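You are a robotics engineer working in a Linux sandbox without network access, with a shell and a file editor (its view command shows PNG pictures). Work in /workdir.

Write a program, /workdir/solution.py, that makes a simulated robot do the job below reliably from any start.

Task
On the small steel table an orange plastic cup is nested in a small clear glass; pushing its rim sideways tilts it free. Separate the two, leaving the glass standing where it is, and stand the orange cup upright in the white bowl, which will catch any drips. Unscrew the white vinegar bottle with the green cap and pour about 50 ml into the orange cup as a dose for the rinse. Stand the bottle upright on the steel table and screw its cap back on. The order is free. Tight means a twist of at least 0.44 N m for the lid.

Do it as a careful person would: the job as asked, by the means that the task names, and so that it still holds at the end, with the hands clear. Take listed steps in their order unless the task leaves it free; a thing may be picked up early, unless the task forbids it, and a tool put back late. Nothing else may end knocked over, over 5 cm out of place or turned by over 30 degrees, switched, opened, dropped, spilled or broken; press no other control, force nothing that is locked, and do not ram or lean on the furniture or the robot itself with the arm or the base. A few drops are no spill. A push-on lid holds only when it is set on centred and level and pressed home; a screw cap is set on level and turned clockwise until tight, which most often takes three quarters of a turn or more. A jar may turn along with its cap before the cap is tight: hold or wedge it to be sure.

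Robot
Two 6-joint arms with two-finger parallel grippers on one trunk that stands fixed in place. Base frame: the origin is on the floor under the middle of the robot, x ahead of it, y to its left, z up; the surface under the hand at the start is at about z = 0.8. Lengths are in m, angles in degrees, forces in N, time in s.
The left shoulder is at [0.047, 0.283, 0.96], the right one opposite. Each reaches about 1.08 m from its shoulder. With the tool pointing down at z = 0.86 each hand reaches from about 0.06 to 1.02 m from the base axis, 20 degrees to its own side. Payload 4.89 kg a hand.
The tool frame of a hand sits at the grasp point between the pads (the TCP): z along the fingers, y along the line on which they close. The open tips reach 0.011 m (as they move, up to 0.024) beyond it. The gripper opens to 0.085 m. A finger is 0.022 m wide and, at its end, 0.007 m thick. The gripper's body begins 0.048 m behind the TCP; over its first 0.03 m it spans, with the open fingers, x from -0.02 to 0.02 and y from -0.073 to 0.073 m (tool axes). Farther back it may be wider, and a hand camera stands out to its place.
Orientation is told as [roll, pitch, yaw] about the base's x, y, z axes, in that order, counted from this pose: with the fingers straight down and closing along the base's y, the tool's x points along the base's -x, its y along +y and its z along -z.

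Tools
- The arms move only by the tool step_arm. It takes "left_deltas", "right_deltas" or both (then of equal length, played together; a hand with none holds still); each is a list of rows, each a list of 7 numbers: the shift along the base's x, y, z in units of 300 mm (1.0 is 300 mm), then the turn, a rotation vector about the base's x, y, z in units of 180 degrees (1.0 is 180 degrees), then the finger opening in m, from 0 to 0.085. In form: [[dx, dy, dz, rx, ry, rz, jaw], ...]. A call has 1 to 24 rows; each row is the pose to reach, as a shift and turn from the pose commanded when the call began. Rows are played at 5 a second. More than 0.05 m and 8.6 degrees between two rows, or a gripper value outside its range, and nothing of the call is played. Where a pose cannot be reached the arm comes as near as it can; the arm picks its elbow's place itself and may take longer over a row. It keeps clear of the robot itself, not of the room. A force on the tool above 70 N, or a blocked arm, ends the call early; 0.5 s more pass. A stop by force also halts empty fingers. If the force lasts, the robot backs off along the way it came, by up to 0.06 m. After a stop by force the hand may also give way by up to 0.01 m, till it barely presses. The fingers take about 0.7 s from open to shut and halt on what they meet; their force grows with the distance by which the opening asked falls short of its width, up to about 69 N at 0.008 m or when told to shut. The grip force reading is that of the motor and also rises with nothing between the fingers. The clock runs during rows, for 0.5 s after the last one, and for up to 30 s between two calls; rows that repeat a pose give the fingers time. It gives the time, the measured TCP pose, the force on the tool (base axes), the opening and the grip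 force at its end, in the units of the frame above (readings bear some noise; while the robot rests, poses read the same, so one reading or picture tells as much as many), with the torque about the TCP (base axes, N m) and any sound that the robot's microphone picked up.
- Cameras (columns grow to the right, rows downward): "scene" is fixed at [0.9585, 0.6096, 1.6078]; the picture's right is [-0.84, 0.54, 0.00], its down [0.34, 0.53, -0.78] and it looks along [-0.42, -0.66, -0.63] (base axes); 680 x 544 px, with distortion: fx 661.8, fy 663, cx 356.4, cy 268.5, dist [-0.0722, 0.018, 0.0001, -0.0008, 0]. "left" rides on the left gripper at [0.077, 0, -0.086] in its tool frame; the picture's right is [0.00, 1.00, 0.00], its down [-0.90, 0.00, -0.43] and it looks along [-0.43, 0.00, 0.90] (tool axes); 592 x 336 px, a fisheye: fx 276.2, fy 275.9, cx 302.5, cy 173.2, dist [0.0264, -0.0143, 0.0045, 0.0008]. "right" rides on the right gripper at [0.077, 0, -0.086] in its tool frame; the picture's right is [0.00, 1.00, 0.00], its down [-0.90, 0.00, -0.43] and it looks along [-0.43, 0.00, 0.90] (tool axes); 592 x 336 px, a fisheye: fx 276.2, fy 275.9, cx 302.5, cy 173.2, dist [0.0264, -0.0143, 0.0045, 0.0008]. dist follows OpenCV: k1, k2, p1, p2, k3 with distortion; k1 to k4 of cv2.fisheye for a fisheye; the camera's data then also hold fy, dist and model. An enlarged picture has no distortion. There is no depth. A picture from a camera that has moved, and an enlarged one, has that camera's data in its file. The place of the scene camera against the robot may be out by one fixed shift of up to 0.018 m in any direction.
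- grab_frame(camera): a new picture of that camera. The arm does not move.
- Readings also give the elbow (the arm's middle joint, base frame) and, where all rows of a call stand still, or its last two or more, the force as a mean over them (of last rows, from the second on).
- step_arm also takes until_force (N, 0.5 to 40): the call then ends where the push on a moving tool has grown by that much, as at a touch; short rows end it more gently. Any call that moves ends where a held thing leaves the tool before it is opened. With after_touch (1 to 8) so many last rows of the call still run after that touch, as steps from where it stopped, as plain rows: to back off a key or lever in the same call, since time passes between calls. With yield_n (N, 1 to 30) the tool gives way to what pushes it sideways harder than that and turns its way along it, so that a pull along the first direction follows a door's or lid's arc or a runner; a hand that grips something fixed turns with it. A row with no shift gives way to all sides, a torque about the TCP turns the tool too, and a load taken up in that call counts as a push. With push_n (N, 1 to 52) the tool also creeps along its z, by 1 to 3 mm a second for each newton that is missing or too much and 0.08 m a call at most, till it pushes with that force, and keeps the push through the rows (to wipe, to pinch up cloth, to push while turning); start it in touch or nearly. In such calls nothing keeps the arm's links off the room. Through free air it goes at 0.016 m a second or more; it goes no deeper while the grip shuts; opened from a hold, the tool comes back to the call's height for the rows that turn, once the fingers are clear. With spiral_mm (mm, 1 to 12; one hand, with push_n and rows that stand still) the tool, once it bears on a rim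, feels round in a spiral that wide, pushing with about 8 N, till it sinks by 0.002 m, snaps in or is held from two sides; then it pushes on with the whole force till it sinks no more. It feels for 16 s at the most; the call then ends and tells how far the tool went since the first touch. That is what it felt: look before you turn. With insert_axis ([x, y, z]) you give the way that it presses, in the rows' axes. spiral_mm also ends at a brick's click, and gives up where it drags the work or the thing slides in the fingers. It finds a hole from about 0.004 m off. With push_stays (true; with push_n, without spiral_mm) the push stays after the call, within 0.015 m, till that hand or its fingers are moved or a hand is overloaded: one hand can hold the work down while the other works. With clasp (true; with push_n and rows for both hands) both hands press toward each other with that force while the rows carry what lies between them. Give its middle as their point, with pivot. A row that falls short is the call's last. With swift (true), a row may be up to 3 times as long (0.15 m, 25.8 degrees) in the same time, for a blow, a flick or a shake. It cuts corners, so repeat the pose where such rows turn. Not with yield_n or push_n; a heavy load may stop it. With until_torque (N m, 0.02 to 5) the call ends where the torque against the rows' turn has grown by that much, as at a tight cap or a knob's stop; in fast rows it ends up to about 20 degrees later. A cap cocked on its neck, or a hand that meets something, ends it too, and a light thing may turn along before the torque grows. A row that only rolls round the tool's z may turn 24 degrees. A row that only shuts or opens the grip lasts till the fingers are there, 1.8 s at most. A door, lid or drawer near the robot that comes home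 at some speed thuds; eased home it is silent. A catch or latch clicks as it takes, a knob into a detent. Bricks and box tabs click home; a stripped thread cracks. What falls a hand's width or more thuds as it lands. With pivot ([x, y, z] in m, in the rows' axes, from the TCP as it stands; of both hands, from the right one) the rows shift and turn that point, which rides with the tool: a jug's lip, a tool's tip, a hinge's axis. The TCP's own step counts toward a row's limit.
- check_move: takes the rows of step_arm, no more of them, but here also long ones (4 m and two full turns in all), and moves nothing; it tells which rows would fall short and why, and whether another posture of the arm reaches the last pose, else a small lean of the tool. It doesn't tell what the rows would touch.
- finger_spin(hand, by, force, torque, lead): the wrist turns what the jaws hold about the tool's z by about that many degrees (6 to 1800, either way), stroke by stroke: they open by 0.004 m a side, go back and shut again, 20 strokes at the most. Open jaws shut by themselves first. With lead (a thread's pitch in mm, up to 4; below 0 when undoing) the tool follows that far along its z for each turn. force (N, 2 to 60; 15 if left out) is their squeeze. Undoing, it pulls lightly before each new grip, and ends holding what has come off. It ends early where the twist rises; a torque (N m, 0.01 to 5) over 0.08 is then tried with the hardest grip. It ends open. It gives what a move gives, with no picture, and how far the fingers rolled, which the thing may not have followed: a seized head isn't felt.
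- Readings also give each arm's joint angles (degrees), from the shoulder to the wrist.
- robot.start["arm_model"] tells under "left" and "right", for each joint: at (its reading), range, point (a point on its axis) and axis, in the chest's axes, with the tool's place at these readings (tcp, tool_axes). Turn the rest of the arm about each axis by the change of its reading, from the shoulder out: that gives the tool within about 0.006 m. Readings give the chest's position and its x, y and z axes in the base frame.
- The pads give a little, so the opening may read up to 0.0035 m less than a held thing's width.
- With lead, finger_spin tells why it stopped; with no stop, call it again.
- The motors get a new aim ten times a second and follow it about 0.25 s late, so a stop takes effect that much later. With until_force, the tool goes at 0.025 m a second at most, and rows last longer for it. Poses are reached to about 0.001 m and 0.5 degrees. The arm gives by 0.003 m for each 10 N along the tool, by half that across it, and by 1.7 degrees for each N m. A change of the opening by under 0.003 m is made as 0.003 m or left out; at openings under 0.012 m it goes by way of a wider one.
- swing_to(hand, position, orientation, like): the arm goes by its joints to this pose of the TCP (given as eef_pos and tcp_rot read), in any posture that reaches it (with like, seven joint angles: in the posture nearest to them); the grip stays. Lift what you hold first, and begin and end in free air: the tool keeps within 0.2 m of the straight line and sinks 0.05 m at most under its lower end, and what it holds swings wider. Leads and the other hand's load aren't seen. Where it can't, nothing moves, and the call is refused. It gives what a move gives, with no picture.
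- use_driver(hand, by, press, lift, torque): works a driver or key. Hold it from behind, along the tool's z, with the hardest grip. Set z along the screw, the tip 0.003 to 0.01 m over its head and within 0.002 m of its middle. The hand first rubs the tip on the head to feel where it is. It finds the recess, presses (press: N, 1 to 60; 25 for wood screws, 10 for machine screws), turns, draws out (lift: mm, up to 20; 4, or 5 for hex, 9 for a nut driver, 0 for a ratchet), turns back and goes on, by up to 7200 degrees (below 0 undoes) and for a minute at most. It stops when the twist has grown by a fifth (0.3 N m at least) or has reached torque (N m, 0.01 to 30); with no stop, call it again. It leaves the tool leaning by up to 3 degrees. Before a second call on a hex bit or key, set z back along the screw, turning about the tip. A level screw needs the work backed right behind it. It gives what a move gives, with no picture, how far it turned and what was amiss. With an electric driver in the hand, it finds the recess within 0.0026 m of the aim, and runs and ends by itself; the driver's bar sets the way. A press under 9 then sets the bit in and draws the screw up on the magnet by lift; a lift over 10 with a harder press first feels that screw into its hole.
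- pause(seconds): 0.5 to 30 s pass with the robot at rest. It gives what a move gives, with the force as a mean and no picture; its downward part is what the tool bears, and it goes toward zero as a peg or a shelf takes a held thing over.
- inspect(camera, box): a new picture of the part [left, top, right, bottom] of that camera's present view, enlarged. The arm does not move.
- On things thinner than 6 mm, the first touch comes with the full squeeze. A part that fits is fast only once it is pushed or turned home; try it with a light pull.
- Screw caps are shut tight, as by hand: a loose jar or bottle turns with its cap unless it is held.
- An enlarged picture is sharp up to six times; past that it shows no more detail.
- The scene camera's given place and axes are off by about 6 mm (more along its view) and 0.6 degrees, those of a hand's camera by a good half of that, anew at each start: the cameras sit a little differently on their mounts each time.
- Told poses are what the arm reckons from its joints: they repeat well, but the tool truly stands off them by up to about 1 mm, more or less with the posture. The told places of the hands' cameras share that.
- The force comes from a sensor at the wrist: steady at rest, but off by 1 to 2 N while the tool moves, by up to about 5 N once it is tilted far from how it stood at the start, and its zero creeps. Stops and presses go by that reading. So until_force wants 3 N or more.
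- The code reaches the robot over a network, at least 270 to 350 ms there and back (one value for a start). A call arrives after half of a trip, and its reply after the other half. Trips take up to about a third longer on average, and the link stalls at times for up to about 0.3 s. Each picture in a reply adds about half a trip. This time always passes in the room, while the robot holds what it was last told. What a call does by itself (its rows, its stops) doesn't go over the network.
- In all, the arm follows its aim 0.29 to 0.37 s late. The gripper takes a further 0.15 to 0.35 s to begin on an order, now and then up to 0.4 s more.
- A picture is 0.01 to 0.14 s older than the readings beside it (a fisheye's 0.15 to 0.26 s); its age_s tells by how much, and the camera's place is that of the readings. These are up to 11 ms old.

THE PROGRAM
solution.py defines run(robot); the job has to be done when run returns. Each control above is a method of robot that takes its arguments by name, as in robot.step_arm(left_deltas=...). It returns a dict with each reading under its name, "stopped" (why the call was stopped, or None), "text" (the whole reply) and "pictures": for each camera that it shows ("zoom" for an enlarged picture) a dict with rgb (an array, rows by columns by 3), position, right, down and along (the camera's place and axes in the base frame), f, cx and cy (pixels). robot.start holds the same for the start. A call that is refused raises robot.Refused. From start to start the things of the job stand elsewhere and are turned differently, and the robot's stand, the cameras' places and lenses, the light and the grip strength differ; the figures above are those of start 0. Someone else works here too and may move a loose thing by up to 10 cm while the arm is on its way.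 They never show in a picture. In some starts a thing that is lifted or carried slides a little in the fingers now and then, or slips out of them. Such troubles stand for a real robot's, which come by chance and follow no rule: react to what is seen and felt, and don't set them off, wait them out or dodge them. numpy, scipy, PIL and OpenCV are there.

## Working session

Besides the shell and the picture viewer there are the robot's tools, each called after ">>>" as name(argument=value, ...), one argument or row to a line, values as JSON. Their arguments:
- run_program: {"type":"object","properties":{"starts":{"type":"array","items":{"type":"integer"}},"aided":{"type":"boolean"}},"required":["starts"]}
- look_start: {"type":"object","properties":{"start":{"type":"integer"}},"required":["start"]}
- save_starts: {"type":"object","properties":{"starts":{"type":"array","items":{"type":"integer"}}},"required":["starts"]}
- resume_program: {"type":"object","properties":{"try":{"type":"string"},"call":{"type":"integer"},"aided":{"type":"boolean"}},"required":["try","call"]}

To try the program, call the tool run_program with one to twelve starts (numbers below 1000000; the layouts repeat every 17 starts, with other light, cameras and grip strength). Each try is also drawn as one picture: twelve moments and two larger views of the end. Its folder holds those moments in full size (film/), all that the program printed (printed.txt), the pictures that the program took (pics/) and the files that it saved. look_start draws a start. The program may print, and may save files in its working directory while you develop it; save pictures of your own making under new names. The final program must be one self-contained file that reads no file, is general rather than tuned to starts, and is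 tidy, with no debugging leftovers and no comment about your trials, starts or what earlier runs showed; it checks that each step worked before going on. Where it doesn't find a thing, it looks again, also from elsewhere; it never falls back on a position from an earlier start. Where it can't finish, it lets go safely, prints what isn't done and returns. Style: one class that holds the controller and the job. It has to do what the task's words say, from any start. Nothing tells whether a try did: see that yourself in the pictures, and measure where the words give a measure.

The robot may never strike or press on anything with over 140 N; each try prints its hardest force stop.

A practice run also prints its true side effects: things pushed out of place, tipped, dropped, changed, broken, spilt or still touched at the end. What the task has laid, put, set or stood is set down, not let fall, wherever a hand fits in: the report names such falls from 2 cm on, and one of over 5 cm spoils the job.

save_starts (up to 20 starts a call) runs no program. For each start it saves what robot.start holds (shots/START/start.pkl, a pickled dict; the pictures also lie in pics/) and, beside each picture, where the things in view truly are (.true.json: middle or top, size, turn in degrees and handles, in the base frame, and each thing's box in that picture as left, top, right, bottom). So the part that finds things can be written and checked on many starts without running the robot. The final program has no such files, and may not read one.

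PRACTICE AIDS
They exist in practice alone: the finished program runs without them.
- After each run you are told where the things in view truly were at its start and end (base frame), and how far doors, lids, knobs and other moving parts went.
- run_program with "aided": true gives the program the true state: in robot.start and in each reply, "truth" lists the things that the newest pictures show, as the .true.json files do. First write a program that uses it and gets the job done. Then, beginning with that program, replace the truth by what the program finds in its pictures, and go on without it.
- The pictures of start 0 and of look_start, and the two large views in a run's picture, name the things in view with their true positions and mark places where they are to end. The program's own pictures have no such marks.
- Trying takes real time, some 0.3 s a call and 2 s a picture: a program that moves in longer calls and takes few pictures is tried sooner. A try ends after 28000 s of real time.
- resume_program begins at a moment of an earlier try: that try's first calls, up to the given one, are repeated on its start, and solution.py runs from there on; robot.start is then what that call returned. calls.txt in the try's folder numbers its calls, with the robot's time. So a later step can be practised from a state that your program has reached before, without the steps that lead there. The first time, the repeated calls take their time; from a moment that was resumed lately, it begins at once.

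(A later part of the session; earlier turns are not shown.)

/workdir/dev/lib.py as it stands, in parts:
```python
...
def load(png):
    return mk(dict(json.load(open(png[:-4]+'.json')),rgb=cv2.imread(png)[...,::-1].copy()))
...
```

View /workdir/m1.png

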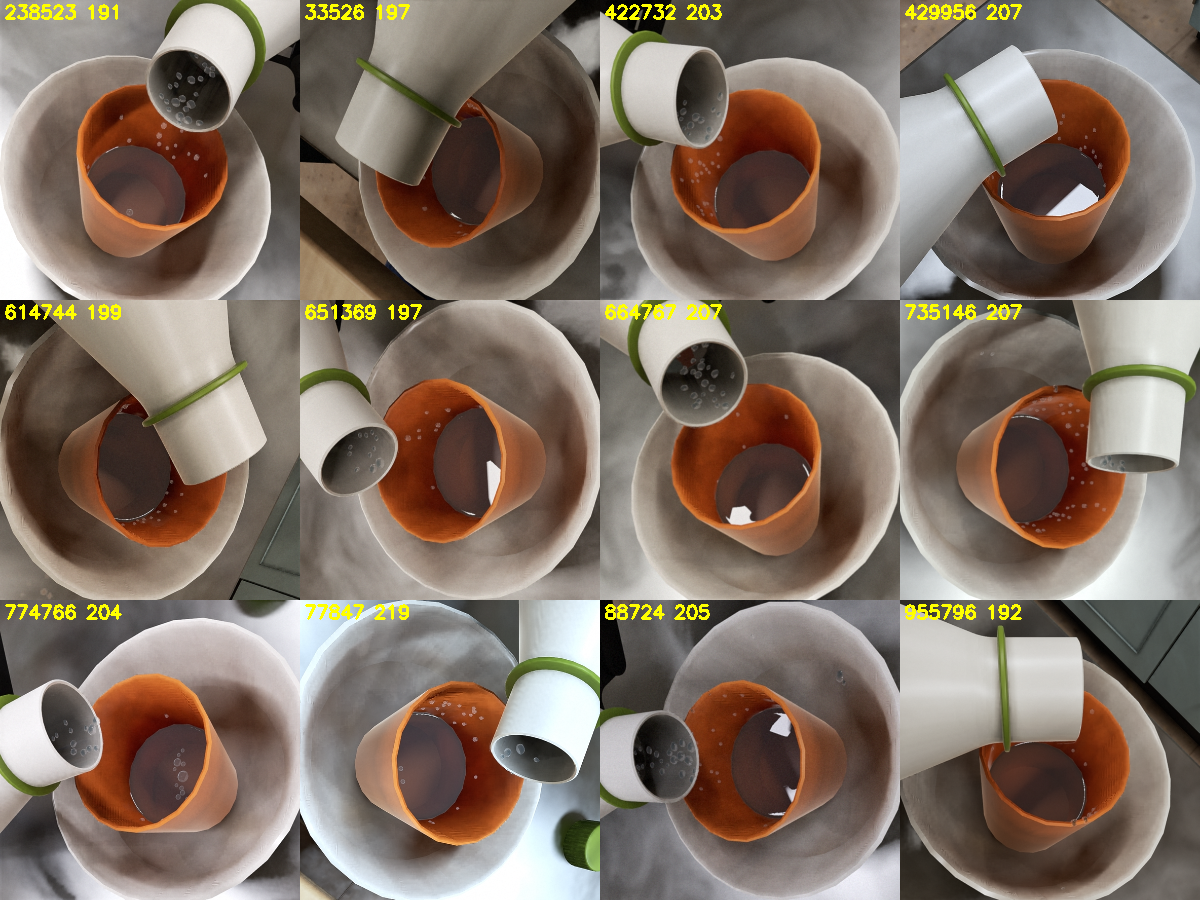

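View /workdir/m.png

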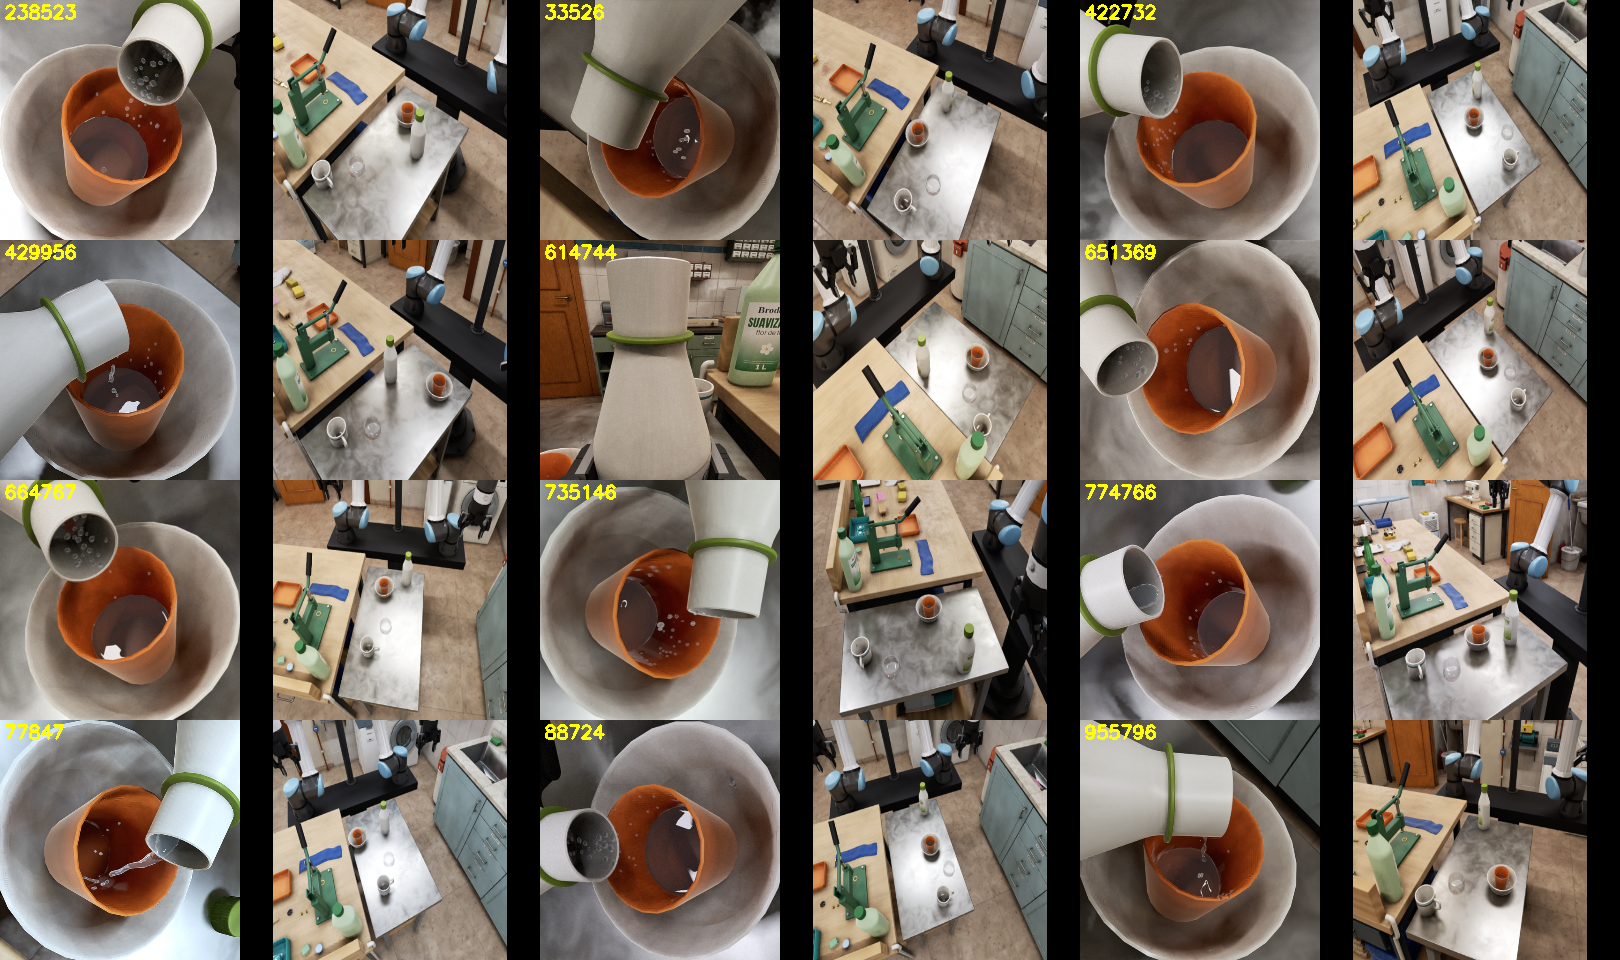

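```bash
cd /workdir && python3 - <<'E'
import glob,json,cv2,numpy as np
T=[]
for s in ('614744','88724'):
    G={}
    for f in sorted(glob.glob(f'runs/045_start{s}/pics/*_zoom.png')):
        G.setdefault(tuple(np.round(json.load(open(f[:-4]+'.json'))['position'],2)),[]).append(f)
    F=max(G.values(),key=len)
    T+=[cv2.resize(cv2.imread(F[0]),(400,400)),cv2.resize(cv2.imread(F[-1]),(400,400))]
top=np.hstack(T)
f=cv2.imread('runs/045_start664767/film.png')[:600]
cv2.imwrite('m2.png',np.vstack([top,cv2.resize(f,(1600,750))]))
E
python3 - <<'E'
import ast,re
src=open('/workdir/solution.py').read(); t=ast.parse(src)
names=[n.name for n in ast.walk(t) if isinstance(n,ast.FunctionDef)]+[x.id for n in t.body if isinstance(n,ast.Assign) for g in n.targets for x in ast.walk(g) if isinstance(x,ast.Name)]
print('unused',[n for n in names if len(re.findall(r'\b'+n+r'\b',src))<2])
print('classes',[n.name for n in ast.walk(t) if isinstance(n,ast.ClassDef)],'longest',max(map(len,src.splitlines())))
print([l for l in src.splitlines() if re.search(r'^import|^from|open\(|imwrite|pickle|truth|print\(|trial|TODO|debug',l)])
E
grep -n "def tighten" -A22 solution.py; tail -45 solution.py
```

```text
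unused ['__init__']
classes ['VinegarDose'] longest 120
['import itertools', 'from collections import Counter', 'import cv2', 'import numpy as np', 'from scipy.optimize import least_squares', 'from scipy.spatial.transform import Rotation', '            print(f"{step.__name__.replace(\'_\', \' \')}: {trouble}")', "        print(f'The orange cup holds about {self.poured:.0f} ml.')", "            print('Not done:', part)"]
1846:    def tighten(self):
1847-        """Screw the cap tight, and make sure that it went down its thread."""
1848-        p, rot = self.aim[HELPER]
1849-        self.line(HELPER, at_height(self.place['bottle'], p[2]), righted(rot, -UP), speed=0.02, spin=10)
1850-        self.feel(HELPER, at_height(self.place['bottle'], SEATED_CAP_Z + 0.011))
1851-        rolled = 0.0
1852-        for _ in range(3):
1853-            reply = self.spin(720, 30, self.TIGHT)
1854-            rolled += reply['fingers rolled']
1855-            if 'torque asked' in reply['text']:
1856-                break
1857-        self.jaw[HELPER] = 0.056
1858-        self.line(HELPER, at_height(self.place['bottle'], CAP_Z + 0.06), speed=0.05, rest=2)
1859-        seen = self.peek(HELPER, 'bottle')
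1860-        if 'torque asked' not in reply['text'] or rolled < 150 or seen is not None and seen['free'][2] > CAP_Z + 0.004:
1861-            self.cap = 'askew'
1862-            raise RuntimeError('the cap has not gone down its thread')
1863-        self.to_do.remove(CLOSE_BOTTLE)
1864-
1865-    # ------------------------------------------------------------ the job
1866-
1867-    def draw_back(self, hand):
1868-        """Open an empty hand and take it away from whatever is close to it."""
        if STAND_CUP in self.to_do:
            return self.stand_cup if 'cup' in self.held else self.take_cup
        if CLOSE_BOTTLE not in self.to_do:
            return None
        if self.tilt is not None:
            return self.return_bottle
        if self.cap == 'astray':
            return self.right_cap
        if 'bottle' not in self.held:
            return self.take_bottle
        if POUR in self.to_do:
            return dict(on=self.unscrew, held=self.lay_cap, loose=self.pour)[self.cap]
        return dict(loose=self.fetch_cap, held=self.seat_cap, on=self.tighten, askew=self.unscrew)[self.cap]

    def attempt(self, step, *arguments):
        """Run a step; tells whether it worked, and prints why if it did not."""
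        try:
            step(*arguments)
            return True
        except Exception as trouble:
            print(f"{step.__name__.replace('_', ' ')}: {trouble}")
            return False

    def work(self):
        """Do the steps, each up to four times. A bottle that has been opened is shut again even if the pour fails."""
        failures, given_up = Counter(), []
        while (step := self.next_step()) is not None:
            if self.attempt(step):
                continue
            self.attempt(self.recover)
            failures[step.__name__] += 1
            if failures[step.__name__] >= 4:
                if POUR not in self.to_do or self.cap == 'on':
                    break
                self.to_do.remove(POUR)
                given_up.append(POUR)
        for hand in (HELPER, HOLDER):
            self.attempt(self.let_go, hand)
        print(f'The orange cup holds about {self.poured:.0f} ml.')
        for part in given_up + self.to_do:
            print('Not done:', part)


def run(robot):
    VinegarDose(robot).work()
```

View /workdir/m2.png

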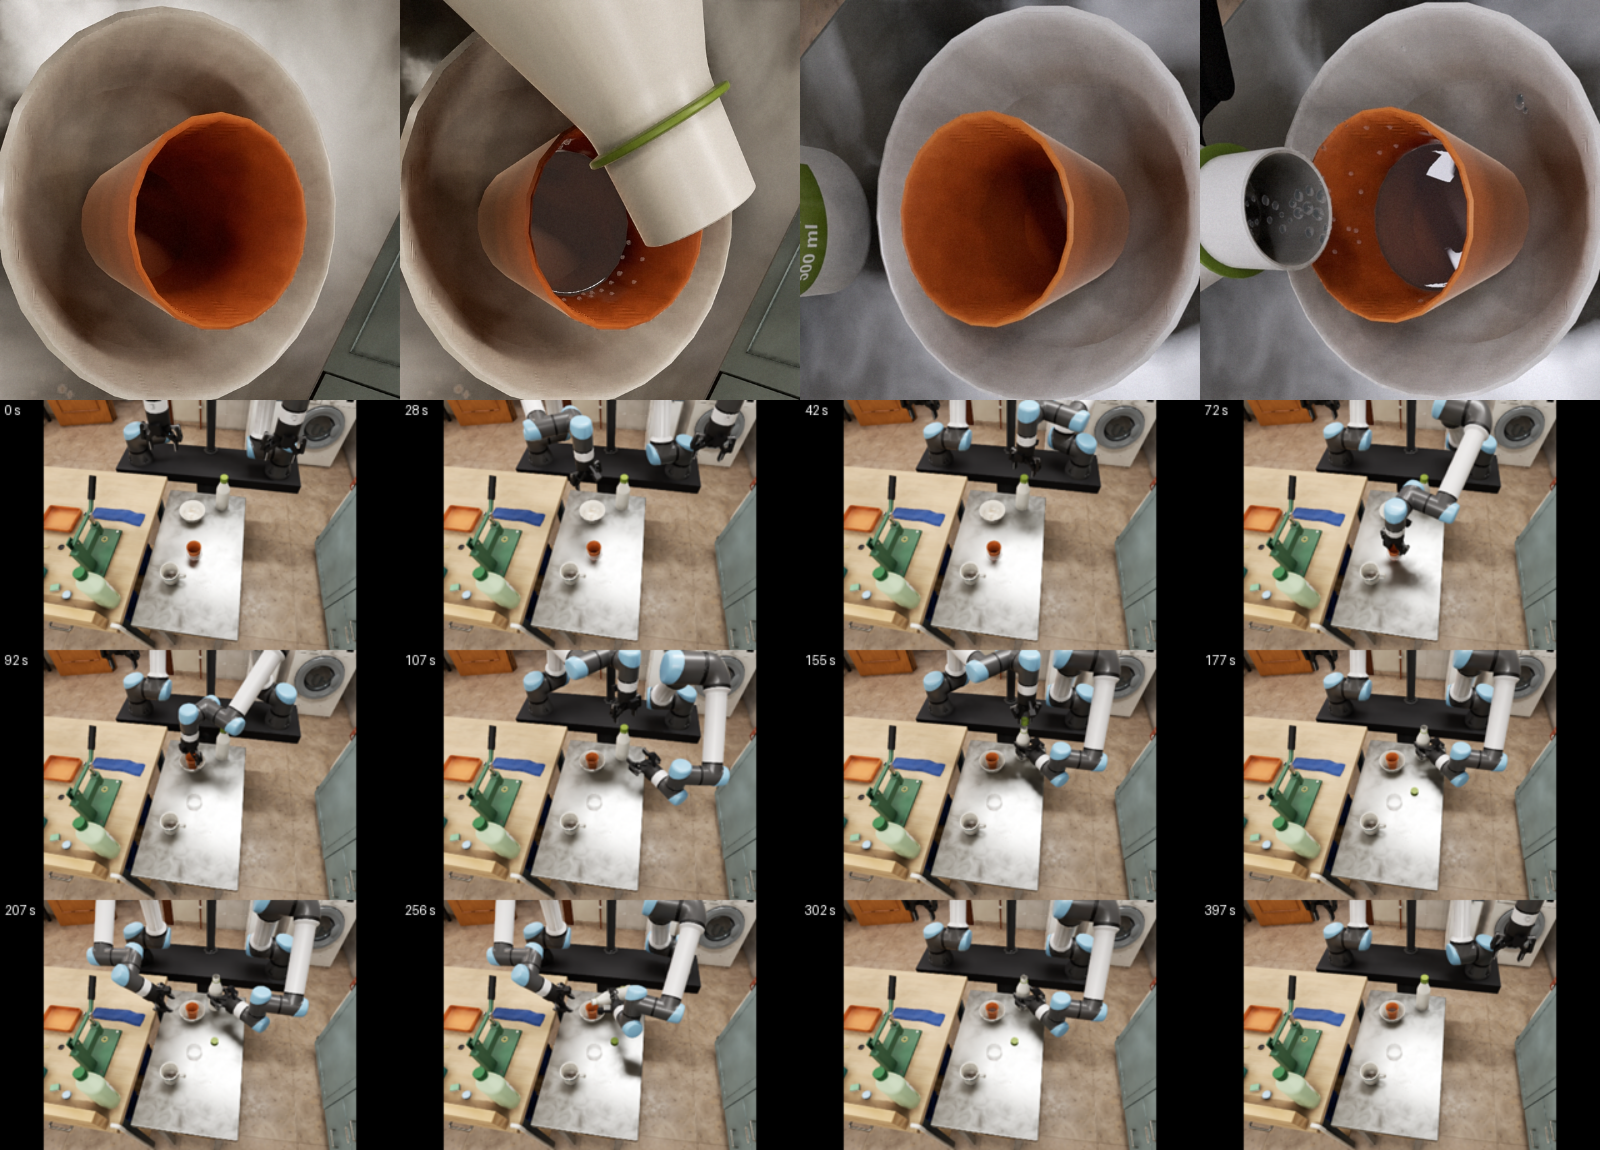

